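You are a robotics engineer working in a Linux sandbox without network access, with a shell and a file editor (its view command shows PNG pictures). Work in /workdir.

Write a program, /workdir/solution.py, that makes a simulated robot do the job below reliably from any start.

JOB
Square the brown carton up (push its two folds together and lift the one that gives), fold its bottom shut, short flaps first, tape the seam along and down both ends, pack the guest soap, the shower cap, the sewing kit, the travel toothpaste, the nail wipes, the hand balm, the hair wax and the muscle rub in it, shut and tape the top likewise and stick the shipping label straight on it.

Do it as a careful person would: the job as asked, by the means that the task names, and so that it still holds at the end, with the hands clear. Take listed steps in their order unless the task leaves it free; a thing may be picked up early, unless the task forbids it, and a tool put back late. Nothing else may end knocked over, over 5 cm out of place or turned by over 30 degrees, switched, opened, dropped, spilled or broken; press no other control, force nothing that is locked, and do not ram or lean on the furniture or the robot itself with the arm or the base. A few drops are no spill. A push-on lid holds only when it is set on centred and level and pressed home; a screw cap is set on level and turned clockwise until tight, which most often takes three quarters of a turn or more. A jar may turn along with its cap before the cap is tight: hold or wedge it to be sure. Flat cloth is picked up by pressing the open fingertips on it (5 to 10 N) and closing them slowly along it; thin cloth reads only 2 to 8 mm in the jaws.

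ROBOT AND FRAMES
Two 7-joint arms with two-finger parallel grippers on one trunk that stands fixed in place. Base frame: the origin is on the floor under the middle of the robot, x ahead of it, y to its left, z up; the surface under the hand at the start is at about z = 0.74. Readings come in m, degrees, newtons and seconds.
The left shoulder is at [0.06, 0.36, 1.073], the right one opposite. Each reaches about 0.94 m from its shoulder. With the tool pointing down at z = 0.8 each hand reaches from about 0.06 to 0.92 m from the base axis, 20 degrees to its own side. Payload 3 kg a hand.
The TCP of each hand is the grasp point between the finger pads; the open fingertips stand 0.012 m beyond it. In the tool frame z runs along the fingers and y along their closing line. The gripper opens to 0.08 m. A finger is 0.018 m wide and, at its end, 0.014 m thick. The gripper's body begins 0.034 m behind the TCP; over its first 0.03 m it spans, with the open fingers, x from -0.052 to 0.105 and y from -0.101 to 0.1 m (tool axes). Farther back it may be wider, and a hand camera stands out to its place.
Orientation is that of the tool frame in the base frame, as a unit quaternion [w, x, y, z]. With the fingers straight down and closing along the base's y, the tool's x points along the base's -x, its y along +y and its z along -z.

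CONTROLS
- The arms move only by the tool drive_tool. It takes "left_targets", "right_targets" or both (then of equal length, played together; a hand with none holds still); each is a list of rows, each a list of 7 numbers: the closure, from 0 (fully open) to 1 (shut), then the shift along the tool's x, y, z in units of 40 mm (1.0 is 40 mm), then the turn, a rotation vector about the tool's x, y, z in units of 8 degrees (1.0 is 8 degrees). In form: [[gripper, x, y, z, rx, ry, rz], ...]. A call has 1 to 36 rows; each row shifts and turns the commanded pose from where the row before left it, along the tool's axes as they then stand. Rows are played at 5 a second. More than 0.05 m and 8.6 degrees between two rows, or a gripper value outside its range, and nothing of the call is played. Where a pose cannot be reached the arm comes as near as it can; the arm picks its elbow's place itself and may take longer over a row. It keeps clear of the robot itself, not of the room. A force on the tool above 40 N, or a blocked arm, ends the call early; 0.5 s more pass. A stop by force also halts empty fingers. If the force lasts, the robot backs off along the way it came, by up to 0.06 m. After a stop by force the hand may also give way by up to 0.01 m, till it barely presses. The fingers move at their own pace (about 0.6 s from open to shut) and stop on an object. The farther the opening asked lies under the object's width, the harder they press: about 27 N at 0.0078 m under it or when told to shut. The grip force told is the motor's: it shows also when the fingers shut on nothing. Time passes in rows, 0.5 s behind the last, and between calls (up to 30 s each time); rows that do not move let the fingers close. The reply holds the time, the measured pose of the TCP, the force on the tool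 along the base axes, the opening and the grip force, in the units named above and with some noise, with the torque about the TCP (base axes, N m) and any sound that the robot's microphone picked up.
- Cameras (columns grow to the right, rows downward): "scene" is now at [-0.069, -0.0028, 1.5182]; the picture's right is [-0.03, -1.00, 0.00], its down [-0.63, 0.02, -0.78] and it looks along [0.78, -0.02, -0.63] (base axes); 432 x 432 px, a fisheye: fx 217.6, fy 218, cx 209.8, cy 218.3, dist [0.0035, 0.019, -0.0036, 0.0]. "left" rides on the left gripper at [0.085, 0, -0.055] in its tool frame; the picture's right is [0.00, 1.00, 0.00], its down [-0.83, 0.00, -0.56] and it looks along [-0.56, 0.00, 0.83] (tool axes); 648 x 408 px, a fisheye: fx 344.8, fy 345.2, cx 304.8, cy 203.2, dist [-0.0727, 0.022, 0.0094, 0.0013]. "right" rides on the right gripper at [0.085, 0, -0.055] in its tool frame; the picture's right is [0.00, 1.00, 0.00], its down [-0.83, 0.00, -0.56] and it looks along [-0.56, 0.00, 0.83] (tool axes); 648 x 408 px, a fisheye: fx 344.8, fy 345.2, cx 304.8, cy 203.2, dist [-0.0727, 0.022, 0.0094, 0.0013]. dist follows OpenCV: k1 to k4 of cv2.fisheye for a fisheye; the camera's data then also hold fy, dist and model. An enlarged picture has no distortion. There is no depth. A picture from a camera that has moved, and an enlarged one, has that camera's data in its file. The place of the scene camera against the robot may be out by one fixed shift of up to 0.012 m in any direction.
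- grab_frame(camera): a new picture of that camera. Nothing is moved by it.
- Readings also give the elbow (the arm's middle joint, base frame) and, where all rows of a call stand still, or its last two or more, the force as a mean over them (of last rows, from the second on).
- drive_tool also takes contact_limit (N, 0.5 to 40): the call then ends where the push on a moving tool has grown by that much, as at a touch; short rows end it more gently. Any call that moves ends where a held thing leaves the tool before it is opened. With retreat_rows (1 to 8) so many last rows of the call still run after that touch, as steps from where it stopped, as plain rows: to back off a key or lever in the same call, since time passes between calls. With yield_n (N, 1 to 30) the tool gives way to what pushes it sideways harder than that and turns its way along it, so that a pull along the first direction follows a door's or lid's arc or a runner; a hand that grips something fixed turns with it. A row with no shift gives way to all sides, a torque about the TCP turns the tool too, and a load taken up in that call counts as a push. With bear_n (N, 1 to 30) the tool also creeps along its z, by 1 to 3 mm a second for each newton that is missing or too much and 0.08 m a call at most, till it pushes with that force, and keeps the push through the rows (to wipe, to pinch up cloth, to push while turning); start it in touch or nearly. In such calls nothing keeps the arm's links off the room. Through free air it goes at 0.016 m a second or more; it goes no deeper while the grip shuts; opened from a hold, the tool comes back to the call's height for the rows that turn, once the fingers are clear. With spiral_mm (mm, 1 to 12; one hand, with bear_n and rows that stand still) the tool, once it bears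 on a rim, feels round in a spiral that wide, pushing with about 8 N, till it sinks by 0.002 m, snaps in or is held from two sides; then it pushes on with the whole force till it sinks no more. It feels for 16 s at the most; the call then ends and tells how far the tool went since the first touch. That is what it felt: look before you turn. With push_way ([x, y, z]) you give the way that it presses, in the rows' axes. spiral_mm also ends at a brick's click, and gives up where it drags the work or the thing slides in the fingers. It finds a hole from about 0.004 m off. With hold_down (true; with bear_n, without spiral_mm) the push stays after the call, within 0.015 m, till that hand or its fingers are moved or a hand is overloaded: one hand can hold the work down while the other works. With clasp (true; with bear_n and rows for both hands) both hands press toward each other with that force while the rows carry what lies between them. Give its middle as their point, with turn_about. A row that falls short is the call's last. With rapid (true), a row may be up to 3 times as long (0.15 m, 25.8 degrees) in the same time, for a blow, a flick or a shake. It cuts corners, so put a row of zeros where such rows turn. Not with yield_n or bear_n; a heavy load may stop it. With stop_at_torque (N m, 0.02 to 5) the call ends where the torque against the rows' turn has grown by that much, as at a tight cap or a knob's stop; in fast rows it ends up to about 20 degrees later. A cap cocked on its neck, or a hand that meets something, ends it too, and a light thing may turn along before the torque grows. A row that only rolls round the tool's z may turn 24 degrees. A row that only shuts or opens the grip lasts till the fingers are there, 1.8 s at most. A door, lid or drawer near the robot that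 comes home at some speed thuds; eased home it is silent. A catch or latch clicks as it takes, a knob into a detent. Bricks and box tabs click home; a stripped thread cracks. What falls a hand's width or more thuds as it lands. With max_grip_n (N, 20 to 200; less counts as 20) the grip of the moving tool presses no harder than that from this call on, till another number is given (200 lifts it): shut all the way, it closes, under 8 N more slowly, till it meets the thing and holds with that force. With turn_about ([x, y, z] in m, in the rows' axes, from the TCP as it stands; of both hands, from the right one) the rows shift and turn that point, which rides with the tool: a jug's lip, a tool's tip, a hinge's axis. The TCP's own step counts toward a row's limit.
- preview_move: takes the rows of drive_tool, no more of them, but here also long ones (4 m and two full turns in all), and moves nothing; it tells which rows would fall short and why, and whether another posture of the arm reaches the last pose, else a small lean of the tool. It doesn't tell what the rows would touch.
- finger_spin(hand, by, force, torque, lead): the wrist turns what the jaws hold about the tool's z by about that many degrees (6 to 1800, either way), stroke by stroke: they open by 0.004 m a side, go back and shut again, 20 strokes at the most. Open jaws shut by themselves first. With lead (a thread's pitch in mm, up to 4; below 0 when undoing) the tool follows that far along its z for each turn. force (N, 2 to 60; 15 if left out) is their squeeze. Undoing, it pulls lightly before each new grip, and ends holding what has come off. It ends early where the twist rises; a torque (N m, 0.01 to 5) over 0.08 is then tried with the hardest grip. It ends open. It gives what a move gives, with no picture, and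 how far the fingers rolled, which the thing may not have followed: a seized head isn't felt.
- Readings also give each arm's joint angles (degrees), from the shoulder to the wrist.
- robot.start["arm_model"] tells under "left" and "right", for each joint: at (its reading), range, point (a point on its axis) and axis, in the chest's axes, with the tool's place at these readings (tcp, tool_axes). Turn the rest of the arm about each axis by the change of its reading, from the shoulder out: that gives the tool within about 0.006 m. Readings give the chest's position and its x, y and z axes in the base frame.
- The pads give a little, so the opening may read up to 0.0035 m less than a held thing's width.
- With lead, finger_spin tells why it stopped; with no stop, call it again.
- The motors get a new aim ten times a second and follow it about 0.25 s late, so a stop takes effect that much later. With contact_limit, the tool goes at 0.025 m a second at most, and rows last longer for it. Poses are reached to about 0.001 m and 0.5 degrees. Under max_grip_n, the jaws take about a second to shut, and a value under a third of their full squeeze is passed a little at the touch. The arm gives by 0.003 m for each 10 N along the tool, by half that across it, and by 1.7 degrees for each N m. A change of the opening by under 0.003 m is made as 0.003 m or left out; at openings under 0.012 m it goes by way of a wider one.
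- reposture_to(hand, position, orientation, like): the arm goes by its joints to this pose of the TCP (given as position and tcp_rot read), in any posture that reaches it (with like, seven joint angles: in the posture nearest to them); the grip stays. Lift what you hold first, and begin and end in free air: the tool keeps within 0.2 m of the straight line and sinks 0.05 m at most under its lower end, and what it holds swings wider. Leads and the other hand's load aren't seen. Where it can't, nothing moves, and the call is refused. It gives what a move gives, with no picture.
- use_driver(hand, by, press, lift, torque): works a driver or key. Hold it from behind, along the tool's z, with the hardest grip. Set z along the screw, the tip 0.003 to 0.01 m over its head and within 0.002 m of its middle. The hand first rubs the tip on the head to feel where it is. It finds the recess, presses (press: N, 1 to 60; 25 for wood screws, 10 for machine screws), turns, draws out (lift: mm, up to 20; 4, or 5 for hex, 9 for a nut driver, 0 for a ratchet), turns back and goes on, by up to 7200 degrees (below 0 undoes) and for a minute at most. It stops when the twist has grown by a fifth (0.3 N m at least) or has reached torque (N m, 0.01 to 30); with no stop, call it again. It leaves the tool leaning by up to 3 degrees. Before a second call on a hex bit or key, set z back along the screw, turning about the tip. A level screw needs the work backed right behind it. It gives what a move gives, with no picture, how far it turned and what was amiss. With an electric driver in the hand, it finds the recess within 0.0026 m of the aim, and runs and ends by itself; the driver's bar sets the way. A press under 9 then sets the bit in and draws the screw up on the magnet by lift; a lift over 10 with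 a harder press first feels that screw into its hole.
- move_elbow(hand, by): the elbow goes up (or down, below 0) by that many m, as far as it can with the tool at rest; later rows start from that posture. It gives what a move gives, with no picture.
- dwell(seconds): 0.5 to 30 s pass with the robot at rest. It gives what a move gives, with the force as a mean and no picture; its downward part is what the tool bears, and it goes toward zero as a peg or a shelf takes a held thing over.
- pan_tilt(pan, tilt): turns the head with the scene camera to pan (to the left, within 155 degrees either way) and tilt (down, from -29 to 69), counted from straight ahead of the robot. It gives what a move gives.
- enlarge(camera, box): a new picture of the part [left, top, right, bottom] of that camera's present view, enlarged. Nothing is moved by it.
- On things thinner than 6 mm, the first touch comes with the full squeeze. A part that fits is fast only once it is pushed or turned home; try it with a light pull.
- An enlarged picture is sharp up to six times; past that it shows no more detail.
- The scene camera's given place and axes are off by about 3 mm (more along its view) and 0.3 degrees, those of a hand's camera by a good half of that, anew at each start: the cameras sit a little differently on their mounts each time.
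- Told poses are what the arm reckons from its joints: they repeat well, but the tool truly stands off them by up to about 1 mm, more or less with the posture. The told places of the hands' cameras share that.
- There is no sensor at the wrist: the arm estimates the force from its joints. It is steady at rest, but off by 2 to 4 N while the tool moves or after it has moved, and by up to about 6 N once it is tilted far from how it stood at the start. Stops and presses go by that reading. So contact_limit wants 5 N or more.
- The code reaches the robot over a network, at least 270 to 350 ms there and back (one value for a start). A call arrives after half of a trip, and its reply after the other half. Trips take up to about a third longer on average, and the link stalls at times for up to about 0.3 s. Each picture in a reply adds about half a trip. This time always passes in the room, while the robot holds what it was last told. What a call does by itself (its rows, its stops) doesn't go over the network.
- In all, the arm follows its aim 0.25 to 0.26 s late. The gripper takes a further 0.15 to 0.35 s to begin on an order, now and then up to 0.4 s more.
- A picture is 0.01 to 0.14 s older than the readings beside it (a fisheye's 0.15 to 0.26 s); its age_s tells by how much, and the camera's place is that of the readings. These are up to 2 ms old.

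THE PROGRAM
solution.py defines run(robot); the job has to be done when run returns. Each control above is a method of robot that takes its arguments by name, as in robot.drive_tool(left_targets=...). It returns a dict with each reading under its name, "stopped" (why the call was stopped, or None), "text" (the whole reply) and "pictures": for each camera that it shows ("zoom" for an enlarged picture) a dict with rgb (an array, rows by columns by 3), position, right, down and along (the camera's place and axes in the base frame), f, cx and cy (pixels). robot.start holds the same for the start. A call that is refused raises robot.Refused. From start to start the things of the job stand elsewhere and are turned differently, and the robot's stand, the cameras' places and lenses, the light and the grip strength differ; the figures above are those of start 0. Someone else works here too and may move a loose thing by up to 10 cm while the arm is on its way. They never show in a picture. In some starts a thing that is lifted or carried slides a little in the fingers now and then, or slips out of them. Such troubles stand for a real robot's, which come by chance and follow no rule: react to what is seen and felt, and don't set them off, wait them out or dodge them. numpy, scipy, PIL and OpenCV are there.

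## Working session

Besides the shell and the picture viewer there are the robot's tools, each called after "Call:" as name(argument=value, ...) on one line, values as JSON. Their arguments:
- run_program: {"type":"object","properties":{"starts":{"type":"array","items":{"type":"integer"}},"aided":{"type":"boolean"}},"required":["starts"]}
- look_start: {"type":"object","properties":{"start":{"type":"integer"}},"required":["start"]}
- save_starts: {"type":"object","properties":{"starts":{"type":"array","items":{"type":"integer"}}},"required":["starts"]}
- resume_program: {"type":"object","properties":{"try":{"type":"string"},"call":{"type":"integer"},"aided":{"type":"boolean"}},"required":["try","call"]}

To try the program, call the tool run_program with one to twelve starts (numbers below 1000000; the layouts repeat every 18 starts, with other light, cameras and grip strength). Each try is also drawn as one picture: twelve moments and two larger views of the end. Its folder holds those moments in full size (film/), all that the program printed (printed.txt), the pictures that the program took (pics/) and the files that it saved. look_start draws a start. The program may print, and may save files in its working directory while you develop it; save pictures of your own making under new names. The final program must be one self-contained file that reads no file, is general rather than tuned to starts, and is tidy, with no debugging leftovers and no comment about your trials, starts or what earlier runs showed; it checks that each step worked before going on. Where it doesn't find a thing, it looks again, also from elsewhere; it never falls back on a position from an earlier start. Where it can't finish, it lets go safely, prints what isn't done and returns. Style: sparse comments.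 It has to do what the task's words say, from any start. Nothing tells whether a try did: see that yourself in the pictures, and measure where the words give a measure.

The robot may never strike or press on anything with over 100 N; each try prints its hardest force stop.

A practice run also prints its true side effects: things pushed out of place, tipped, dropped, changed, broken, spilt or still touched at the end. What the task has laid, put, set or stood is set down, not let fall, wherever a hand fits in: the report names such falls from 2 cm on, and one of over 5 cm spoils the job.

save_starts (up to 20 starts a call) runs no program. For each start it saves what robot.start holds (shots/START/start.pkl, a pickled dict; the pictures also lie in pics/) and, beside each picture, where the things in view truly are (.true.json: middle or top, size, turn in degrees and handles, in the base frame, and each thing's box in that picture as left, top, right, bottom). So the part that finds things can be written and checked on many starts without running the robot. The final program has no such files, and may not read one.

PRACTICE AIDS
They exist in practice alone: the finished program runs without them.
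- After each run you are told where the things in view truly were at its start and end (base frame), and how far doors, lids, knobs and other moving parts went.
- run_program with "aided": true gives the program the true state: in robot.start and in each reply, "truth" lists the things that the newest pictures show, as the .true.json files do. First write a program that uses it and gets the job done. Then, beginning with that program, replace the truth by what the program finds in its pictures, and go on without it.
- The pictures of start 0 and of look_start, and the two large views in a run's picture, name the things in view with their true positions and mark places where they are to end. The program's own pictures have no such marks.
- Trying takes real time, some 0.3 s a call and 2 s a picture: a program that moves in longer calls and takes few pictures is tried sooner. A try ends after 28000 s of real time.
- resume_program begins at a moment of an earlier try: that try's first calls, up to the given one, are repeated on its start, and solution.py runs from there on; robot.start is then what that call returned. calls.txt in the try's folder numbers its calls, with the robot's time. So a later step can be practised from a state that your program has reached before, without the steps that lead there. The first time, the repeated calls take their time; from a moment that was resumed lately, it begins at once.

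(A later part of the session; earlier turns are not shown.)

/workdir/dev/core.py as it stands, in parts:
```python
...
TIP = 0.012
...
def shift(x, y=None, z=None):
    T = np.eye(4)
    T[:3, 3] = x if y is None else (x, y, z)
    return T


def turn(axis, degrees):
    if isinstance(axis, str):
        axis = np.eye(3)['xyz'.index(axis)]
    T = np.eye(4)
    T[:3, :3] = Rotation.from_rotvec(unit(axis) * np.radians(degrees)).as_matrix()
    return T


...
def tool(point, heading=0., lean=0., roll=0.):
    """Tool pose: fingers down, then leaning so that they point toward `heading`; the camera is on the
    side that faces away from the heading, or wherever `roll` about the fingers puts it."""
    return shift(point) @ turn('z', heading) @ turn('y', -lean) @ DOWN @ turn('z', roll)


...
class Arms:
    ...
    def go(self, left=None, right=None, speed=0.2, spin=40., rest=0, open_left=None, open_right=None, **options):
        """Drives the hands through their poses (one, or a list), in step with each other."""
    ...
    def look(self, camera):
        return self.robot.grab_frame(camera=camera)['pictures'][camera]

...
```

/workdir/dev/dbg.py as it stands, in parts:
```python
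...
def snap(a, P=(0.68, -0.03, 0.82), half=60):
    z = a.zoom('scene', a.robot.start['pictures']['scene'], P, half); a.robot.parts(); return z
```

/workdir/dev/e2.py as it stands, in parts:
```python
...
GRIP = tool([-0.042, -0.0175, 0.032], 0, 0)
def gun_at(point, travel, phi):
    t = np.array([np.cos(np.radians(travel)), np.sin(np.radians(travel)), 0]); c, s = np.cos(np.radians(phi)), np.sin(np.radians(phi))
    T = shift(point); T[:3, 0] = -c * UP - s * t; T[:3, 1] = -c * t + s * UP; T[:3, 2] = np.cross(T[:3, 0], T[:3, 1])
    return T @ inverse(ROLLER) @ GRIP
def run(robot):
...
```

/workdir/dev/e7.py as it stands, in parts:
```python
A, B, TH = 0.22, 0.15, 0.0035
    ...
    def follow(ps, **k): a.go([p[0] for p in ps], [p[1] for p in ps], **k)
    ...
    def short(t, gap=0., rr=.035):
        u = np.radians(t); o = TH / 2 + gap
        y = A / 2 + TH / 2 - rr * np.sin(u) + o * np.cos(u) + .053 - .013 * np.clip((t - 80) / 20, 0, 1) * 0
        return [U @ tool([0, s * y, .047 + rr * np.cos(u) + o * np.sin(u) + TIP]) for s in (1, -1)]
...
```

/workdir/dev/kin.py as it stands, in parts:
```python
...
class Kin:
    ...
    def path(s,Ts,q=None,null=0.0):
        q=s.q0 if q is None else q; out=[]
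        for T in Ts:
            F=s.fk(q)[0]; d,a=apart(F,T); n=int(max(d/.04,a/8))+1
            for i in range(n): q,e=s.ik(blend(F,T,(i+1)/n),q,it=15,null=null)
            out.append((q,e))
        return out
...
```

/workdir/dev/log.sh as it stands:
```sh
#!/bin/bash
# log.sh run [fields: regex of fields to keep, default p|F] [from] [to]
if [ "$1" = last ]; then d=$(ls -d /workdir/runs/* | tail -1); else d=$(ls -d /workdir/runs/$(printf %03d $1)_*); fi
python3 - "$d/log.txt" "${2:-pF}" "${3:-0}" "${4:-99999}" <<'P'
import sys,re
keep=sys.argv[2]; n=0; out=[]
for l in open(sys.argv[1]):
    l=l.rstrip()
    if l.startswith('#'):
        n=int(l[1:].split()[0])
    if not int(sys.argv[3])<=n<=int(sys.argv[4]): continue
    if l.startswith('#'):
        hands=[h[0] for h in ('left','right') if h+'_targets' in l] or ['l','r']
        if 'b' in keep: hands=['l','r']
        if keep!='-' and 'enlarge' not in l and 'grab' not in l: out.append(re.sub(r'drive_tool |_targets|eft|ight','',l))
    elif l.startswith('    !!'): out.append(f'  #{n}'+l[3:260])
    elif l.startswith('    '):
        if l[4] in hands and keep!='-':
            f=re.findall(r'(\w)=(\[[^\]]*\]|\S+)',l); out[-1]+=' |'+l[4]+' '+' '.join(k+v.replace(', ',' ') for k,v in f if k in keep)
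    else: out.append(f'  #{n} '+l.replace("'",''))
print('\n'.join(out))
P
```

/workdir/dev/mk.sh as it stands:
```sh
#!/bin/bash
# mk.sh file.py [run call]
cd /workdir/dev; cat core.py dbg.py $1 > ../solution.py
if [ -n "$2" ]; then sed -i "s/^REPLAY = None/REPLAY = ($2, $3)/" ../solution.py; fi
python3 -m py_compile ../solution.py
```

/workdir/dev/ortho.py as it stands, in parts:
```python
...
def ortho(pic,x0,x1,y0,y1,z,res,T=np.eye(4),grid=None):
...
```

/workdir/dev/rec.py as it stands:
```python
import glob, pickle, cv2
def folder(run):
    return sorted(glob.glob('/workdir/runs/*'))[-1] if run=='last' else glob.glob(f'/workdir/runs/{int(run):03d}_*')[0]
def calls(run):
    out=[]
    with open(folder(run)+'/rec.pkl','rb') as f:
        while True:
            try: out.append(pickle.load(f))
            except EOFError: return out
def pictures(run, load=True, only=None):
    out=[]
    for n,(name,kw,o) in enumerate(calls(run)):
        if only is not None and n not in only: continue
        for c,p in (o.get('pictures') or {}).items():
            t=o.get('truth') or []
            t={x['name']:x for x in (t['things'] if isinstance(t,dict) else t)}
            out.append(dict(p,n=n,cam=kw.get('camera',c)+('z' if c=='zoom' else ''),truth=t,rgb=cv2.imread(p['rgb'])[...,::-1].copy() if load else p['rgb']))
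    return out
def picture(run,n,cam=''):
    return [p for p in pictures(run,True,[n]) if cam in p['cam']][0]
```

Call:
resume_program(try="022_start35", call=42, aided=true)

```text
start 35: the program ran to its end; ended at 95 s after 15 calls; force stops 0; side effects: none; picture: runs/023_start35/film.png
truly, at the start (base frame, m): brown carton middle [0.705, 0.035, 0.742], turned -90.0 degrees; guest soap middle [0.786, 0.293, 0.753], turned 46.0 degrees; brown carton inside top [0.66, 0.035, 0.818], turned -90.0 degrees; shower cap middle [0.806, 0.185, 0.752], turned -95.0 degrees; sewing kit middle [0.642, 0.292, 0.751], turned -176.0 degrees; travel toothpaste middle [0.894, 0.299, 0.753], turned -99.0 degrees; nail wipes middle [0.886, 0.202, 0.755], turned 52.0 degrees; hand balm middle [0.763, 0.405, 0.758], turned -5.0 degrees; hair wax middle [0.552, 0.387, 0.758], turned 160.0 degrees; muscle rub middle [0.693, 0.42, 0.758], turned 9.0 degrees; shipping label middle [0.795, -0.455, 0.815], turned -90.0 degrees; brown carton back wall middle [0.705, -0.115, 0.751], turned to 178.0 degrees (shut 90.0, open 0.0); brown carton back bottom flap middle [0.616, -0.115, 0.751], turned to 0.0 degrees (shut 90.0, open 0.0); brown carton back top flap middle [0.794, -0.115, 0.751], turned to 0.0 degrees (shut 90.0, open 0.0); red tape gun middle [0.719, -0.321, 0.769], turned 2.0 degrees; brown carton front bottom flap middle [0.616, 0.035, 0.742], turned to 0.0 degrees (shut 90.0, open 0.0)
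truly, at the end (base frame, m): brown carton middle [0.585, 0.01, 0.866], turned -90.0 degrees; guest soap middle [0.786, 0.293, 0.753], turned 46.0 degrees; brown carton inside top [0.661, 0.009, 0.911], turned -90.0 degrees; shower cap middle [0.806, 0.185, 0.752], turned -95.0 degrees; sewing kit middle [0.642, 0.292, 0.751], turned -176.0 degrees; travel toothpaste middle [0.894, 0.299, 0.753], turned -99.0 degrees; nail wipes middle [0.886, 0.202, 0.755], turned 52.0 degrees; hand balm middle [0.763, 0.405, 0.758], turned -5.0 degrees; hair wax middle [0.552, 0.387, 0.758], turned 160.0 degrees; muscle rub middle [0.693, 0.42, 0.758], turned 9.0 degrees; shipping label middle [0.795, -0.455, 0.815], turned -90.0 degrees; brown carton left bottom flap middle [0.662, 0.085, 0.928], turned to 68.0 degrees (shut 90.0, open 0.0); brown carton right bottom flap middle [0.661, -0.068, 0.929], turned to 65.4 degrees (shut 90.0, open 0.0); brown carton left wall middle [0.662, 0.12, 0.866], turned to 89.5 degrees (shut 90.0, open 0.0); brown carton right wall middle [0.661, -0.103, 0.866], turned to 89.5 degrees (shut 90.0, open 0.0); brown carton left top flap middle [0.662, 0.12, 0.782], turned to 0.0 degrees (shut 90.0, open 0.0)
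truly, parts that move: brown carton back wall turns from 90 (shut) to 0 (open) degrees: 178 at the start, 89.9 to 178 on the way, 90.7 at the end; brown carton back bottom flap turns from 90 (shut) to 0 (open) degrees: 0 at the start, 0 to 0.1 on the way, 0.1 at the end; brown carton back top flap turns from 90 (shut) to 0 (open) degrees: 0 at the start, 0 to 0 on the way, 0 at the end; brown carton front bottom flap turns from 90 (shut) to 0 (open) degrees: 0 at the start, 0 to 0 on the way, 0 at the end; brown carton left wall turns from 90 (shut) to 0 (open) degrees: 78 at the start, 77.9 to 90.2 on the way, 89.5 at the end; brown carton left top flap turns from 90 (shut) to 0 (open) degrees: 0 at the start, 0 to 0 on the way, 0 at the end; brown carton left bottom flap turns from 90 (shut) to 0 (open) degrees: 0 at the start, 0 to 126.2 on the way, 68 at the end; brown carton right wall turns from 90 (shut) to 0 (open) degrees: 78 at the start, 77.9 to 90.2 on the way, 89.5 at the end
```

```bash
cd /workdir; dev/log.sh last pF 43 99 | cut -c1-200 | tail -40;  python3 dev/show.py last 4 300 43-73
```

```text
#43 t=75.8 l=20 r=20 |l p[0.6623 0.2043 1.0191] F[-2.4 2.7 0.7] |r p[0.6618 -0.1881 1.0195] F[1.0 1.0 -0.3]
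#44 t=77.3 l=2 r=2 |l p[0.6626 0.1891 0.9596] F[-1.0 2.6 0.5] |r p[0.6622 -0.1736 0.9601] F[0.3 -1.7 -0.3]
  #45 >> {right B: 0.1, left B: 0.0, right wall: 89.3, left wall: 89.3, right T: 0.0, left T: 0.0} {carton: ([0.585, 0.008, 0.866], -90.0, 90)}
#46 t=80.2 l=7 r=7 |l p[0.6627 0.1526 0.9506] F[-3.3 10.8 3.0] |r p[0.6631 -0.1369 0.9514] F[2.8 -9.3 1.8]
  #47 >> {right B: 41.4, left B: 41.9, left wall: 89.7, right wall: 89.7, back B: 0.1, front B: 0.0} {carton: ([0.586, 0.009, 0.866], -90.0, 90)}
#48 t=82.3 l=3 r=3 |l p[0.6619 0.1888 0.9596] F[-0.3 1.3 0.2] |r p[0.6617 -0.1734 0.9606] F[-0.8 -0.1 0.2]
  #49 >> {left B: 19.3, right B: 18.9, left wall: 89.7, right wall: 89.7, left T: 0.0, right T: 0.0} {carton: ([0.585, 0.009, 0.866], -90.0, 90)}
#50 t=85.7 l=9 r=9 |l p[0.6631 0.1397 0.9284] F[-2.1 6.5 5.4] |r p[0.6632 -0.1234 0.9292] F[-0.5 -2.1 5.7]
  #51 >> {right B: 84.8, left B: 87.4, left wall: 89.9, right wall: 89.9, left T: 0.0, right T: 0.0} {carton: ([0.586, 0.009, 0.866], -91.0, 90)}
#52 t=88.1 l=5 r=5 |l p[0.6621 0.1892 0.9593] F[0.3 1.1 0.3] |r p[0.6616 -0.173 0.9602] F[0.3 0.4 -0.8]
  #53 >> {right B: 43.8, left B: 45.6, left wall: 89.7, right wall: 89.7, left T: 0.0, right T: 0.0} {carton: ([0.585, 0.009, 0.866], -90.0, 90)}
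#54 t=91.8 l=11 r=11 |l p[0.6626 0.1398 0.9123] F[1.0 1.1 9.0] |r p[0.6628 -0.1247 0.914] F[-0.2 1.3 10.0]
  #55 >> {left wall: 89.7, right wall: 89.7, left B: 126.2, right B: 121.6, left T: 0.0, right T: 0.0} {carton: ([0.585, 0.009, 0.866], -90.0, 90)}
#56 t=94.5 l=6 r=6 |l p[0.6623 0.1893 0.9593] F[-0.6 0.2 0.1] |r p[0.6618 -0.1733 0.9597] F[0.2 0.6 0.2]
  #57 >> {right B: 65.4, left B: 68.0, left wall: 89.5, right wall: 89.5, left T: 0.0, right T: 0.0} {carton: ([0.585, 0.01, 0.866], -90.0, 90)}
7
```

View /tmp/a.png

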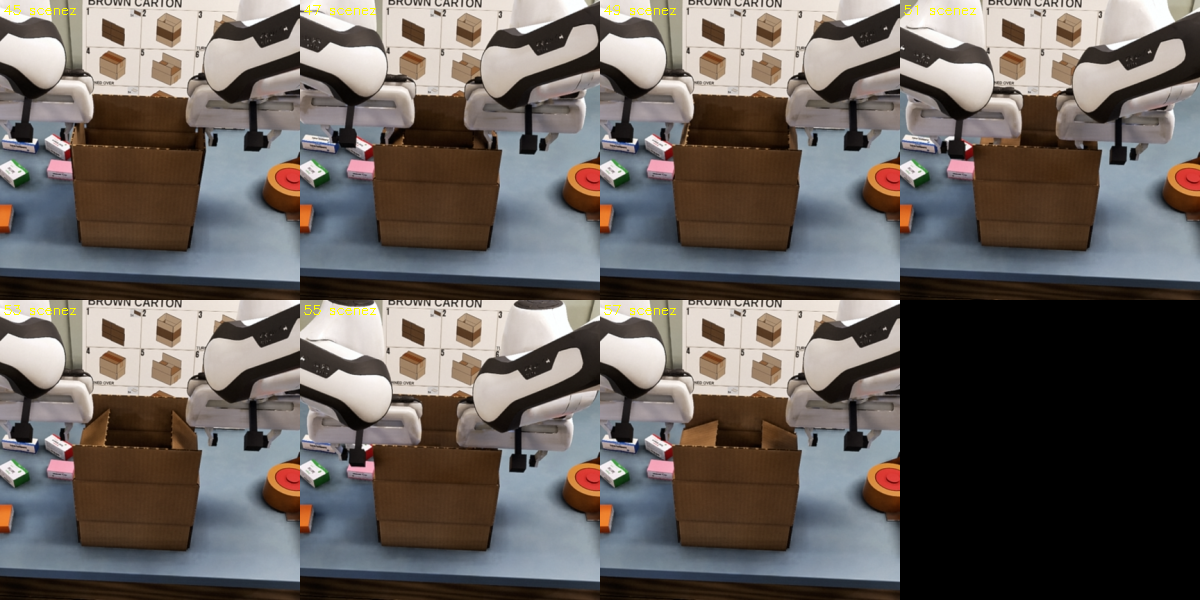

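```bash
cd /workdir/dev
cp e7.py e8.py; cat >> e8.py <<'E'
    follow([short(t) for t in np.linspace(50, 150, 9)], speed=.05, rest=2); snap(a, (0.66, 0, .9))
    follow([short(t) for t in np.linspace(150, 60, 7)] + [[shift(0, s * .03, .09) @ p for s, p in zip((1, -1), short(60))]], speed=.08); snap(a, (0.66, 0, .9))
    pinch = lambda U, up: U @ tool([-B / 2 - TH / 2, 0, .126 - .015 + up], 90)
    a.go(pinch(U, .05), tool([.55, -.3, 1.05]), open_left=.04)
    a.go(pinch(U, 0), speed=.08); a.go(open_left=0, rest=4)
    V = lambda t: shift(.03 * t / 90, 0, .002) @ U @ turn('z', -t)
    a.go([pinch(V(t), 0) for t in np.linspace(0, 90, 7)], spin=30); U = shift(0, 0, -.002) @ V(90)
    a.go(pinch(U, 0), speed=.02); a.go(open_left=.04, rest=3); a.go(pinch(U, .05)); snap(a, (0.66, 0, .9))
    W = U @ turn('z', 90)
    def long(t, gap=0., rr=.05, lean=30):
        u = np.radians(t); o = TH / 2 + gap; lean = np.interp(t, (0, 90), (45, 30))
        y = B / 2 + TH / 2 - rr * np.sin(u) + o * np.cos(u); z = .051 + rr * np.cos(u) + o * np.sin(u)
        # pivot on the middle of the fingertip, lifted off by its half width
        lift = .009 * abs(np.cos(u + np.radians(lean)))
        return [W @ tool([0, s * (y + lift * np.cos(u)), z + lift * np.sin(u)], -90 * s, lean) @ shift(0, 0, -TIP) for s in (1, -1)]
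    a.go(*[shift(0, 0, .06) @ p for p in long(0, .04)], open_left=.06, open_right=.06)
    a.go(*long(0, .012))
    for lo, hi in ((0, 15), (15, 30), (30, 60), (60, 90)):
        if a.go(*[list(x) for x in zip(*[long(t) for t in np.linspace(lo, hi, 4)])], speed=.04, rest=2): break
        snap(a, (0.66, 0, .9))
    follow([long(t) for t in np.linspace(80, 30, 5)] + [[shift(0, s * .03, .05) @ p for s, p in zip((1, -1), long(30))]], speed=.08); snap(a, (0.66, 0, .9))
E
./mk.sh e8.py 23 57
```

```text
(no output)
```

Call:
resume_program(try="023_start35", call=57, aided=true)

```text
start 35: the program ran to its end; ended at 139 s after 24 calls; force stops 0; side effects: none; picture: runs/024_start35/film.png
truly, at the start (base frame, m): brown carton middle [0.705, 0.035, 0.742], turned -90.0 degrees; guest soap middle [0.786, 0.293, 0.753], turned 46.0 degrees; brown carton inside top [0.66, 0.035, 0.818], turned -90.0 degrees; shower cap middle [0.806, 0.185, 0.752], turned -95.0 degrees; sewing kit middle [0.642, 0.292, 0.751], turned -176.0 degrees; travel toothpaste middle [0.894, 0.299, 0.753], turned -99.0 degrees; nail wipes middle [0.886, 0.202, 0.755], turned 52.0 degrees; hand balm middle [0.763, 0.405, 0.758], turned -5.0 degrees; hair wax middle [0.552, 0.387, 0.758], turned 160.0 degrees; muscle rub middle [0.693, 0.42, 0.758], turned 9.0 degrees; shipping label middle [0.795, -0.455, 0.815], turned -90.0 degrees; brown carton back wall middle [0.705, -0.115, 0.751], turned to 178.0 degrees (shut 90.0, open 0.0); brown carton back bottom flap middle [0.616, -0.115, 0.751], turned to 0.0 degrees (shut 90.0, open 0.0); brown carton back top flap middle [0.794, -0.115, 0.751], turned to 0.0 degrees (shut 90.0, open 0.0); red tape gun middle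 [0.719, -0.321, 0.769], turned 2.0 degrees; brown carton front bottom flap middle [0.616, 0.035, 0.742], turned to 0.0 degrees (shut 90.0, open 0.0)
truly, at the end (base frame, m): brown carton middle [0.696, 0.084, 0.866], turned 180.0 degrees; guest soap middle [0.786, 0.293, 0.753], turned 46.0 degrees; brown carton inside top [0.696, 0.007, 0.911], turned 180.0 degrees; shower cap middle [0.806, 0.185, 0.752], turned -95.0 degrees; sewing kit middle [0.642, 0.292, 0.751], turned -176.0 degrees; travel toothpaste middle [0.894, 0.299, 0.753], turned -99.0 degrees; nail wipes middle [0.886, 0.202, 0.755], turned 52.0 degrees; hand balm middle [0.763, 0.405, 0.758], turned -5.0 degrees; hair wax middle [0.552, 0.387, 0.758], turned 160.0 degrees; muscle rub middle [0.693, 0.42, 0.758], turned 9.0 degrees; shipping label middle [0.795, -0.455, 0.815], turned -90.0 degrees; brown carton back bottom flap middle [0.689, -0.042, 0.944], turned to 44.8 degrees (shut 90.0, open 0.0); brown carton front bottom flap middle [0.696, 0.057, 0.944], turned to 45.3 degrees (shut 90.0, open 0.0); brown carton back wall middle [0.689, -0.069, 0.866], turned to 92.6 degrees (shut 90.0, open 0.0); brown carton right bottom flap middle [0.619, 0.006, 0.913], turned to 89.7 degrees (shut 90.0, open 0.0); brown carton left bottom flap middle [0.766, 0.009, 0.913], turned to 89.6 degrees (shut 90.0, open 0.0)
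truly, parts that move: brown carton back wall turns from 90 (shut) to 0 (open) degrees: 178 at the start, 92.6 to 178 on the way, 92.6 at the end; brown carton back bottom flap turns from 90 (shut) to 0 (open) degrees: 0 at the start, 0 to 85.7 on the way, 44.8 at the end; brown carton back top flap turns from 90 (shut) to 0 (open) degrees: 0 at the start, 0 to 0 on the way, 0 at the end; brown carton front bottom flap turns from 90 (shut) to 0 (open) degrees: 0 at the start, -0.7 to 86.7 on the way, 45.3 at the end; brown carton left wall turns from 90 (shut) to 0 (open) degrees: 89.3 at the start, 88 to 89.9 on the way, 88 at the end; brown carton right wall turns from 90 (shut) to 0 (open) degrees: 89.3 at the start, 87.4 to 89.9 on the way, 87.4 at the end; brown carton left top flap turns from 90 (shut) to 0 (open) degrees: 0 at the start, 0 to 0 on the way, 0 at the end; brown carton right top flap turns from 90 (shut) to 0 (open) degrees: 0 at the start, 0 to 0 on the way, 0 at the end
```

```bash
cd /workdir; dev/log.sh last pF 58 99 | cut -c1-220 | tail -40;  python3 dev/show.py last 4 300 58-99
```

```text
#58 t=99.0 l=14 r=14 |l p[0.6621 0.15 0.8973] F[-0.9 -0.4 6.0] |r p[0.6618 -0.1349 0.8973] F[0.1 5.9 5.5]
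  #59 >> {left wall: 89.5, right wall: 89.5, left B: 163.1, right B: 163.9, left T: 0.0, right T: 0.0} {carton: ([0.585, 0.009, 0.866], -90.0, 90)}
#60 t=102.5 l=10 r=10 |l p[0.6619 0.1725 1.0332] F[0.5 1.7 -0.5] |r p[0.6619 -0.157 1.0329] F[-0.9 -0.3 0.2]
  #61 >> {left B: 89.6, right B: 89.8, left wall: 89.0, right wall: 89.0, front B: 0.0, back B: 0.1} {carton: ([0.585, 0.011, 0.866], -90.0, 90)}
#62 t=106.8 l=12 r=12 |l p[0.5859 0.0079 1.0255] F[0.6 2.3 1.1] |r p[0.5505 -0.2992 1.0486] F[-0.7 1.2 -0.6]
#63 t=108.5 l=4 |l p[0.5854 0.007 0.9759] F[-0.3 3.0 0.9]
#64 t=110.8 l=5 |l p[0.5854 0.0071 0.9756] F[-0.7 3.4 0.6]
#65 t=115.5 l=19 |l p[0.6924 0.0845 0.9777] F[-1.4 2.4 -0.1]
#66 t=116.6 l=1 |l p[0.6922 0.0841 0.9756] F[1.0 2.2 -0.2]
#67 t=118.7 l=4 |l p[0.6922 0.0842 0.9757] F[0.6 2.0 -0.5]
#68 t=120.0 l=2 |l p[0.6922 0.0844 1.0252] F[0.2 1.6 0.1]
  #69 >> {front B: -0.1, left B: 89.5, right B: 89.8, back B: 0.1, right wall: 87.4} {carton: ([0.696, 0.084, 0.866], -180.0, 90)}
#70 t=124.2 l=13 r=13 |l p[0.6917 0.1407 1.0344] F[0.0 0.8 -2.0] |r p[0.6926 -0.1248 1.035] F[-0.3 -1.0 0.0]
#71 t=125.7 l=2 r=2 |l p[0.6919 0.1127 0.9739] F[-0.6 1.8 -3.0] |r p[0.6929 -0.0974 0.9738] F[-0.1 0.2 1.8]
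#72 t=127.7 l=6 r=6 |l p[0.6931 0.0884 0.9753] F[-0.3 5.8 -1.3] |r p[0.6936 -0.0724 0.9761] F[0.2 -4.1 1.9]
  #73 >> {front B: 13.2, back B: 13.3, back wall: 92.6, left B: 89.5, right B: 89.7} {carton: ([0.696, 0.085, 0.866], -180.0, 90)}
#74 t=130.1 l=4 r=4 |l p[0.693 0.0745 0.9719] F[-0.5 8.7 0.4] |r p[0.6933 -0.058 0.9724] F[-1.5 -6.9 4.7]
  #75 >> {front B: 28.2, back B: 27.8, back wall: 92.6, left B: 89.5, right B: 89.7} {carton: ([0.696, 0.085, 0.866], -180.0, 90)}
#76 t=132.7 l=6 r=6 |l p[0.6934 0.0524 0.9555] F[-0.8 9.2 3.4] |r p[0.6937 -0.036 0.9558] F[-0.4 -9.1 4.2]
  #77 >> {front B: 56.6, back B: 56.3, left B: 89.5, right B: 89.7, back wall: 92.6} {carton: ([0.696, 0.085, 0.866], 180.0, 90)}
#78 t=135.1 l=5 r=5 |l p[0.6931 0.0419 0.9364] F[-0.9 6.3 6.2] |r p[0.6937 -0.0257 0.9366] F[2.1 -4.8 6.3]
  #79 >> {front B: 86.7, back B: 85.7, back wall: 92.6, right B: 89.7, left B: 89.6} {carton: ([0.696, 0.084, 0.866], 180.0, 90)}
#80 t=138.2 l=8 r=8 |l p[0.6917 0.1005 1.0208] F[1.2 0.6 -1.9] |r p[0.6924 -0.0849 1.0205] F[-0.9 0.3 -0.2]
  #81 >> {back B: 44.8, front B: 45.3, back wall: 92.6, right B: 89.7, left B: 89.6} {carton: ([0.696, 0.084, 0.866], 180.0, 90)}
8
```

View /tmp/a.png

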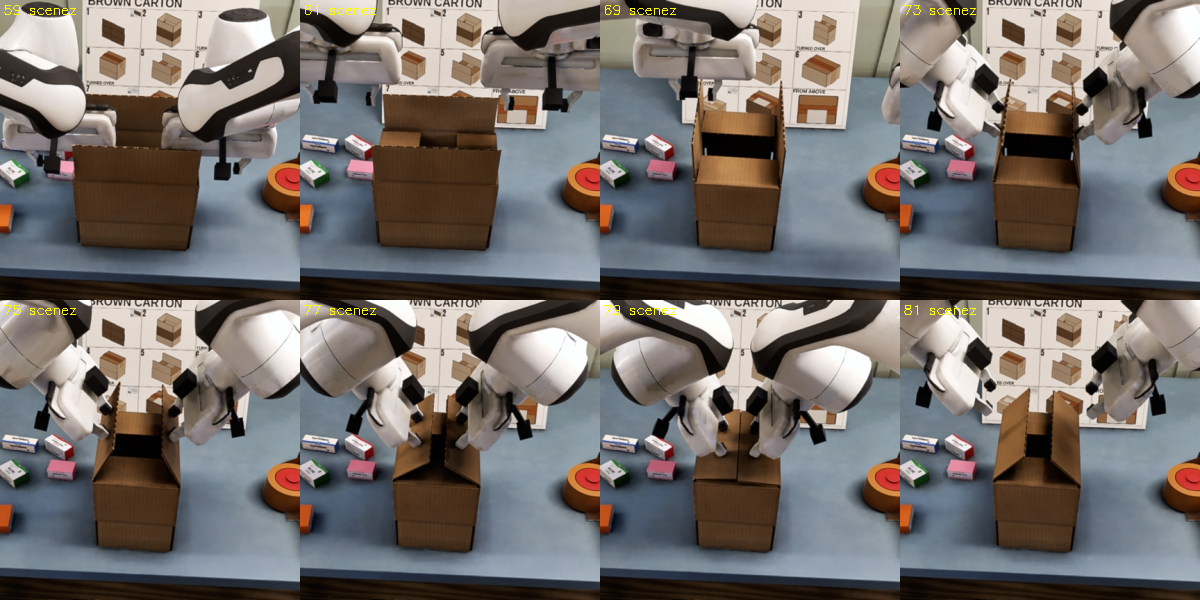

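```bash
cd /workdir/dev
cat e2.py; ls ../runs/009_start17/ ../runs/009_start17/pics | head -60
```

```text
ROLLER = shift(0.1415, -0.0505, 0.029)
GRIP = tool([-0.042, -0.0175, 0.032], 0, 0)
def gun_at(point, travel, phi):
    t = np.array([np.cos(np.radians(travel)), np.sin(np.radians(travel)), 0]); c, s = np.cos(np.radians(phi)), np.sin(np.radians(phi))
    T = shift(point); T[:3, 0] = -c * UP - s * t; T[:3, 1] = -c * t + s * UP; T[:3, 2] = np.cross(T[:3, 0], T[:3, 1])
    return T @ inverse(ROLLER) @ GRIP
def run(robot):
    r = Spy(robot); a = Arms(r)
    G = shift(0.719, -0.321, 0.74) @ turn('z', 2)
    H = G @ GRIP
    a.go(tool([0.70, 0.13, 0.85], -90, 25), shift(0, 0, .1) @ H, open_right=0.05)
    a.go(tool([0.70, 0.12, 0.775], -90, 25), H, speed=.1, rest=2)
    a.go(left=tool([0.70, 0.12, 0.758], -90, 25), speed=.05, rest=2)
    a.go(open_right=0, rest=3)
    a.look('right')
    a.go(right=shift(0, 0, .2) @ H, speed=.1, rest=3)
    a.look('right')
    top = 0.753 + 0.012
    Q = lambda x, z, phi: gun_at([x, -0.08, top + z], 180, phi)
    a.go(right=Q(.80, .15, 20), rest=3)
    a.go(right=Q(.80, .015, 20), speed=.1, rest=3)
    a.look('right')
    lp = a.look('left')
    def see(x): a.zoom('left', lp, [x, -0.08, 0.79], 80)
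    for z in (0.004, 0, -0.004, -0.008):
        a.go(right=Q(.80, z, 20), speed=.03, rest=3)
    see(.8)
    for x in (.79, .77, .74, .70):
        a.go(right=Q(x, -.008, 20), speed=.04, rest=3)
    see(.74); a.look('right'); snap(a, (0.72, -0.08, 0.78), 40)
    a.go(right=Q(.70, .01, 20), speed=.04, rest=3)
    a.go(right=Q(.66, .04, 20), speed=.04, rest=3)
    see(.69)
    for phi in (0, -20, -40, -60, -70):
        a.go(right=Q(.66, .04, phi), speed=.1, spin=20, rest=3)
        if phi <= -40: see(.69)
    a.go(right=Q(.63, .06, -70), speed=.04, rest=3)
    see(.69)
    a.go(right=Q(.58, .10, -30), speed=.08, rest=3)
    see(.69); snap(a, (0.72, -0.08, 0.78), 40); a.look('right')
../runs/009_start17/:
calls.txt
film
film.png
log.txt
p
pics
printed.txt
solution.py

../runs/009_start17/pics:
000_left.json
000_left.png
000_right.json
000_right.png
000_scene.json
000_scene.png
006_right.json
006_right.png
009_right.json
009_right.png
013_right.json
013_right.png
014_left.json
014_left.png
020_zoom.json
020_zoom.png
027_zoom.json
027_zoom.png
028_right.json
028_right.png
029_zoom.json
029_zoom.png
033_zoom.json
033_zoom.png
039_zoom.json
039_zoom.png
041_zoom.json
041_zoom.png
043_zoom.json
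043_zoom.png
046_zoom.json
046_zoom.png
048_zoom.json
048_zoom.png
049_zoom.json
049_zoom.png
051_right.json
051_right.png
```

```bash
cd /workdir/dev; cp e8.py e9.py; python3 - <<'E'
g=open('e2.py').read(); g=g[:g.index('def run')]
s=open('e9.py').read().replace("def run(robot):", g+"def run(robot):")
s+='''    W = shift(.6925, .0075, .866); TOP = .0528; END = .1135; RR = .012
    G = shift(0.719, -0.321, 0.74) @ turn('z', 2); H = G @ GRIP
    hold = lambda z: W @ tool([-.08, 0, TOP + z], 0, 20) @ shift(0.009, 0, -TIP)
    a.go(hold(.08), shift(0, 0, .12) @ H, open_left=.055, open_right=.05)
    a.go(hold(.02), H, speed=.08, rest=1)
    a.go(hold(-.004), speed=.03, rest=2); snap(a, (0.69, 0, .9))
    a.go(open_right=0, rest=3)
    a.go(right=shift(0, 0, .25) @ H, speed=.12)
    Q = lambda x, z, phi: W @ gun_at([x, 0, z], 180, phi)
    def see(): snap(a, (0.76, 0, .92), 45); a.look('right')
    a.go(right=shift(0, -.15, 0) @ Q(END + .04, TOP + .05, -5))
    a.go(right=[Q(END + .04, TOP + .05, -5), Q(END + .04, TOP - .065, -5)], speed=.1)
    a.go(right=Q(END + RR + .004, TOP - .065, -5), speed=.05, rest=3); see()
    a.go(right=Q(END + RR - .007, TOP - .065, -5), speed=.02, rest=3); see()
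    a.go(right=Q(END + RR - .007, TOP - .02, -5), speed=.03, rest=3); see()
    corner = lambda t, p: Q(END + (RR - .007) * np.cos(np.radians(t)), TOP + (RR - p) * np.sin(np.radians(t)), -5)
    a.go(right=[corner(t, .006) for t in (0, 30, 60, 90)], speed=.03, rest=3); see()
    a.go(right=Q(.05, TOP + RR - .008, -5), speed=.04, rest=3); see()
'''
open('e9.py','w').write(s)
E
./mk.sh e9.py 24 81
```

```text
(no output)
```

Call:
resume_program(try="024_start35", call=81, aided=true)

```text
start 35: the program ran to its end; ended at 179 s after 23 calls; force stops 1, the hardest at 40 N; side effects: parcel back bottom is still touched; parcel front bottom is still touched; picture: runs/025_start35/film.png
truly, at the start (base frame, m): brown carton middle [0.705, 0.035, 0.742], turned -90.0 degrees; guest soap middle [0.786, 0.293, 0.753], turned 46.0 degrees; brown carton inside top [0.66, 0.035, 0.818], turned -90.0 degrees; shower cap middle [0.806, 0.185, 0.752], turned -95.0 degrees; sewing kit middle [0.642, 0.292, 0.751], turned -176.0 degrees; travel toothpaste middle [0.894, 0.299, 0.753], turned -99.0 degrees; nail wipes middle [0.886, 0.202, 0.755], turned 52.0 degrees; hand balm middle [0.763, 0.405, 0.758], turned -5.0 degrees; hair wax middle [0.552, 0.387, 0.758], turned 160.0 degrees; muscle rub middle [0.693, 0.42, 0.758], turned 9.0 degrees; shipping label middle [0.795, -0.455, 0.815], turned -90.0 degrees; brown carton back wall middle [0.705, -0.115, 0.751], turned to 178.0 degrees (shut 90.0, open 0.0); brown carton back bottom flap middle [0.616, -0.115, 0.751], turned to 0.0 degrees (shut 90.0, open 0.0); brown carton back top flap middle [0.794, -0.115, 0.751], turned to 0.0 degrees (shut 90.0, open 0.0); red tape gun middle [0.719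, -0.321, 0.769], turned 2.0 degrees; brown carton front bottom flap middle [0.616, 0.035, 0.742], turned to 0.0 degrees (shut 90.0, open 0.0)
truly, at the end (base frame, m): brown carton middle [0.697, 0.085, 0.866], turned 180.0 degrees; guest soap middle [0.786, 0.293, 0.753], turned 46.0 degrees; brown carton inside top [0.696, 0.008, 0.911], turned 180.0 degrees; shower cap middle [0.806, 0.185, 0.752], turned -95.0 degrees; sewing kit middle [0.642, 0.292, 0.751], turned -176.0 degrees; travel toothpaste middle [0.894, 0.299, 0.753], turned -99.0 degrees; nail wipes middle [0.886, 0.202, 0.755], turned 52.0 degrees; hand balm middle [0.763, 0.405, 0.758], turned -5.0 degrees; hair wax middle [0.552, 0.387, 0.758], turned 160.0 degrees; muscle rub middle [0.693, 0.42, 0.758], turned 9.0 degrees; shipping label middle [0.795, -0.455, 0.815], turned -90.0 degrees; brown carton right bottom flap middle [0.619, 0.007, 0.913], turned to 90.1 degrees (shut 90.0, open 0.0); brown carton right wall middle [0.581, 0.008, 0.866], turned to 87.4 degrees (shut 90.0, open 0.0); brown carton back bottom flap middle [0.69, -0.031, 0.917], turned to 90.3 degrees (shut 90.0, open 0.0); brown carton front bottom flap middle [0.696, 0.046, 0.917], turned to 90.3 degrees (shut 90.0, open 0.0); brown carton back wall middle [0.689, -0.069, 0.866], turned to 92.6 degrees (shut 90.0, open 0.0)
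truly, parts that move: brown carton back wall turns from 90 (shut) to 0 (open) degrees: 178 at the start, 92.6 to 178 on the way, 92.6 at the end; brown carton back bottom flap turns from 90 (shut) to 0 (open) degrees: 0 at the start, 0 to 90.3 on the way, 90.3 at the end; brown carton back top flap turns from 90 (shut) to 0 (open) degrees: 0 at the start, 0 to 0 on the way, 0 at the end; brown carton front bottom flap turns from 90 (shut) to 0 (open) degrees: 0 at the start, -0.7 to 90.3 on the way, 90.3 at the end; brown carton right bottom flap turns from 90 (shut) to 0 (open) degrees: 65.4 at the start, 65.4 to 163.9 on the way, 90.1 at the end; brown carton left bottom flap turns from 90 (shut) to 0 (open) degrees: 68 at the start, 68 to 163.1 on the way, 89.6 at the end; brown carton left wall turns from 90 (shut) to 0 (open) degrees: 89.5 at the start, 89 to 89.5 on the way, 89 at the end; brown carton right wall turns from 90 (shut) to 0 (open) degrees: 89.5 at the start, 87.4 to 89.5 on the way, 87.4 at the end
```

```bash
cd /workdir; dev/log.sh last pF 82 199 | cut -c1-220 | tail -40;  python3 dev/show.py last 4 324 82-199
```

```text
#82 t=142.6 l=12 r=12 |l p[0.6003 0.006 1.0068] F[-0.1 2.4 -1.8] |r p[0.6773 -0.34 0.8908] F[-1.1 0.3 -1.3]
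#83 t=145.0 l=9 r=9 |l p[0.601 0.0058 0.9644] F[0.3 2.4 1.9] |r p[0.677 -0.3392 0.7979] F[1.2 0.0 2.3]
  #83 !! stopped in row 8 (right hand): the force on the tool passed its limit at 40 N (the readings are from after the stop); the commanded pose is now the measured one
#84 t=147.8 l=9 |l p[0.6001 0.0057 0.9327] F[-1.0 4.0 23.0]
  #85 >> {right B: 90.1, right wall: 87.4, back B: 90.3, front B: 90.3} {carton: ([0.697, 0.085, 0.866], 180.0, 90)}
#86 t=150.6 r=4 |r p[0.6765 -0.3392 0.7982] F[0.7 0.3 2.4]
#87 t=153.6 r=10 |r p[0.6776 -0.3405 1.0219] F[-0.2 -0.4 -0.1]
#88 t=156.2 r=16 |r p[0.7648 -0.2619 1.073] F[0.4 0.4 0.0]
  #88 !! right hand out of reach, approached as far as the arm can: row 7 (row 7: the arm is stretched; short by 0.011 m and 4.0 degrees)
#89 t=160.2 r=14 |r p[0.7884 -0.2043 0.9062] F[0.1 -1.3 -0.7]
  #89 !! right hand out of reach, approached as far as the arm can: row 14 (row 14: the arm is stretched; short by 0.02 m and 0.0 degrees)
#90 t=162.3 r=6 |r p[0.7768 -0.2235 0.8981] F[0.6 0.6 1.0]
  #91 >> {right B: 90.1, right wall: 87.4, back B: 90.3, front B: 90.3, back wall: 92.6} {carton: ([0.697, 0.085, 0.866], 180.0, 90)}
#93 t=165.7 r=6 |r p[0.7711 -0.233 0.8937] F[1.1 0.5 1.5]
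  #94 >> {right B: 90.1, right wall: 87.4, back B: 90.3, front B: 90.3, back wall: 92.6} {carton: ([0.697, 0.085, 0.866], 180.0, 90)}
#96 t=169.9 r=11 |r p[0.7352 -0.2215 0.9178] F[0.1 -1.0 0.6]
  #97 >> {right B: 90.1, right wall: 87.4, back B: 90.3, front B: 90.3, back wall: 92.6} {carton: ([0.697, 0.085, 0.866], 180.0, 90)}
#99 t=173.6 r=9 |r p[0.7119 -0.2186 0.9304] F[1.6 0.0 1.4]
  #100 >> {right B: 90.1, right wall: 87.4, back B: 90.3, front B: 90.3, back wall: 92.6} {carton: ([0.697, 0.085, 0.866], 180.0, 90)}
#102 t=178.0 r=11 |r p[0.6823 -0.2708 0.9071] F[-0.1 0.4 1.0]
  #103 >> {right B: 90.1, right wall: 87.4, back B: 90.3, front B: 90.3, back wall: 92.6} {carton: ([0.697, 0.085, 0.866], 180.0, 90)}
11
```

View /tmp/a.png

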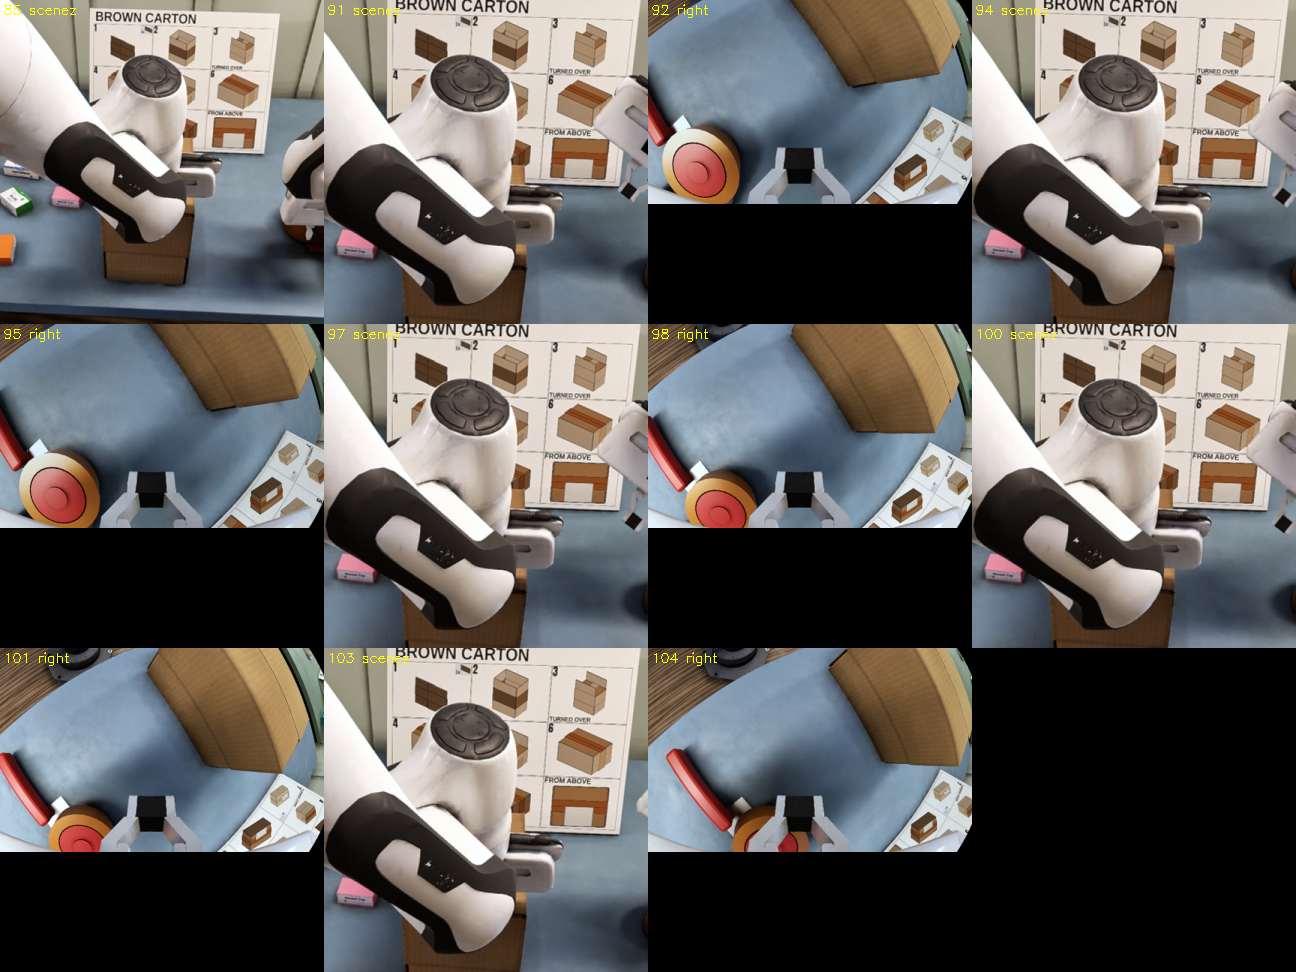

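```bash
cd /workdir; python3 - <<'E'
import sys; sys.path.insert(0,'dev')
from rec import *
from core import *
for p in pictures(25,False):
    if 'red tape gun' in p['truth']: print(p['n'],p['cam'],p['truth']['red tape gun'])
from ortho import *
E
cat dev/ortho.py; dev/log.sh 25 pFwz 82 87
```

```text
0 scene {'name': 'red tape gun', 'centre': [0.719, -0.321, 0.769], 'size': [0.307, 0.125, 0.058], 'yaw': 2.0, 'tilt': 0, 'foot_top_z': [0.74, 0.798], 'handles': [[0.626, -0.342, 0.769]]}
0 right {'name': 'red tape gun', 'centre': [0.719, -0.321, 0.769], 'size': [0.307, 0.125, 0.058], 'yaw': 2.0, 'tilt': 0, 'foot_top_z': [0.74, 0.798], 'handles': [[0.626, -0.342, 0.769]]}
0 left {'name': 'red tape gun', 'centre': [0.719, -0.321, 0.769], 'size': [0.307, 0.125, 0.058], 'yaw': 2.0, 'tilt': 0, 'foot_top_z': [0.74, 0.798], 'handles': [[0.626, -0.342, 0.769]]}
85 scenez {'name': 'red tape gun', 'centre': [0.72, -0.339, 0.769], 'size': [0.307, 0.125, 0.058], 'yaw': 3.0, 'tilt': 0, 'foot_top_z': [0.74, 0.798], 'handles': [[0.628, -0.361, 0.769]]}
import sys; sys.path.insert(0,'/workdir/dev')
from core import *
import json, pickle
def load(f):
    p=json.load(open(f.replace('.png','.json')))
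    for k in ('position','right','down','along'): p[k]=np.array(p[k])
    p['rgb']=cv2.imread(f)[...,::-1].copy(); return p
def ortho(pic,x0,x1,y0,y1,z,res,T=np.eye(4),grid=None):
    xs=np.arange(x1,x0,-res); ys=np.arange(y1,y0,-res)
    Y,X=np.meshgrid(ys,xs); P=apply(T,np.stack([X,Y,np.full_like(X,z)],-1))
    uv=project(pic,P).astype(np.float32)
    im=cv2.remap(pic['rgb'][...,::-1].copy(),uv[...,0],uv[...,1],cv2.INTER_LINEAR)
    if grid:
        ov=im.copy()
        for a in np.arange(np.ceil(x0/grid),x1/grid)*grid:
            r=int(round((x1-a)/res)); cv2.line(ov,(0,r),(9999,r),(0,255,0),1); cv2.putText(im,'%d'%round(a*1000),(0,r),0,.35,(0,255,255)); cv2.putText(ov,'%d'%round(a*1000),(0,r),0,.35,(0,255,255))
        for a in np.arange(np.ceil(y0/grid),y1/grid)*grid:
            c=int(round((y1-a)/res)); cv2.line(ov,(c,0),(c,9999),(0,255,0),1); cv2.putText(im,'%d'%round(a*1000),(c,10),0,.35,(0,255,255)); cv2.putText(ov,'%d'%round(a*1000),(c,10),0,.35,(0,255,255))
        im=cv2.addWeighted(ov,.3,im,.7,0)
    return im
#82 t=142.6 l=12 r=12 |l p[0.6003 0.006 1.0068] z[0.34 0.0 -0.94] F[-0.1 2.4 -1.8] w0.055 |r p[0.6773 -0.34 0.8908] z[-0.0 0.01 -1.0] F[-1.1 0.3 -1.3] w0.0499
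#83 t=145.0 l=9 r=9 |l p[0.601 0.0058 0.9644] z[0.35 0.0 -0.94] F[0.3 2.4 1.9] w0.0554 |r p[0.677 -0.3392 0.7979] z[-0.0 0.0 -1.0] F[1.2 0.0 2.3] w0.0499
  #83 !! stopped in row 8 (right hand): the force on the tool passed its limit at 40 N (the readings are from after the stop); the commanded pose is now the measured one
#84 t=147.8 l=9 |l p[0.6001 0.0057 0.9327] z[0.35 -0.0 -0.94] F[-1.0 4.0 23.0] w0.0541
  #85 >> {right B: 90.1, right wall: 87.4, back B: 90.3, front B: 90.3} {carton: ([0.697, 0.085, 0.866], 180.0, 90)}
#86 t=150.6 r=4 |r p[0.6765 -0.3392 0.7982] z[-0.01 0.01 -1.0] F[0.7 0.3 2.4] w0.0
#87 t=153.6 r=10 |r p[0.6776 -0.3405 1.0219] z[-0.0 0.01 -1.0] F[-0.2 -0.4 -0.1] w0.0
```

```bash
cd /workdir; python3 - <<'E'
import sys; sys.path.insert(0,'dev')
from rec import *
from core import *
ims=[]
for p in pictures(25):
    if p['cam'].startswith('scene') and p['n']<90:
        from ortho import ortho
        im=ortho(p,.52,.92,-.46,-.16,.793,.002,grid=.1)
        cv2.putText(im,str(p['n']),(50,190),0,.5,(255,255,255)); ims.append(im)
while len(ims)%8: ims.append(ims[0]*0)
cv2.imwrite('/tmp/a.png',np.vstack([np.hstack(ims[i:i+8]) for i in range(0,len(ims),8)]))
E
```

```text
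(no output)
```

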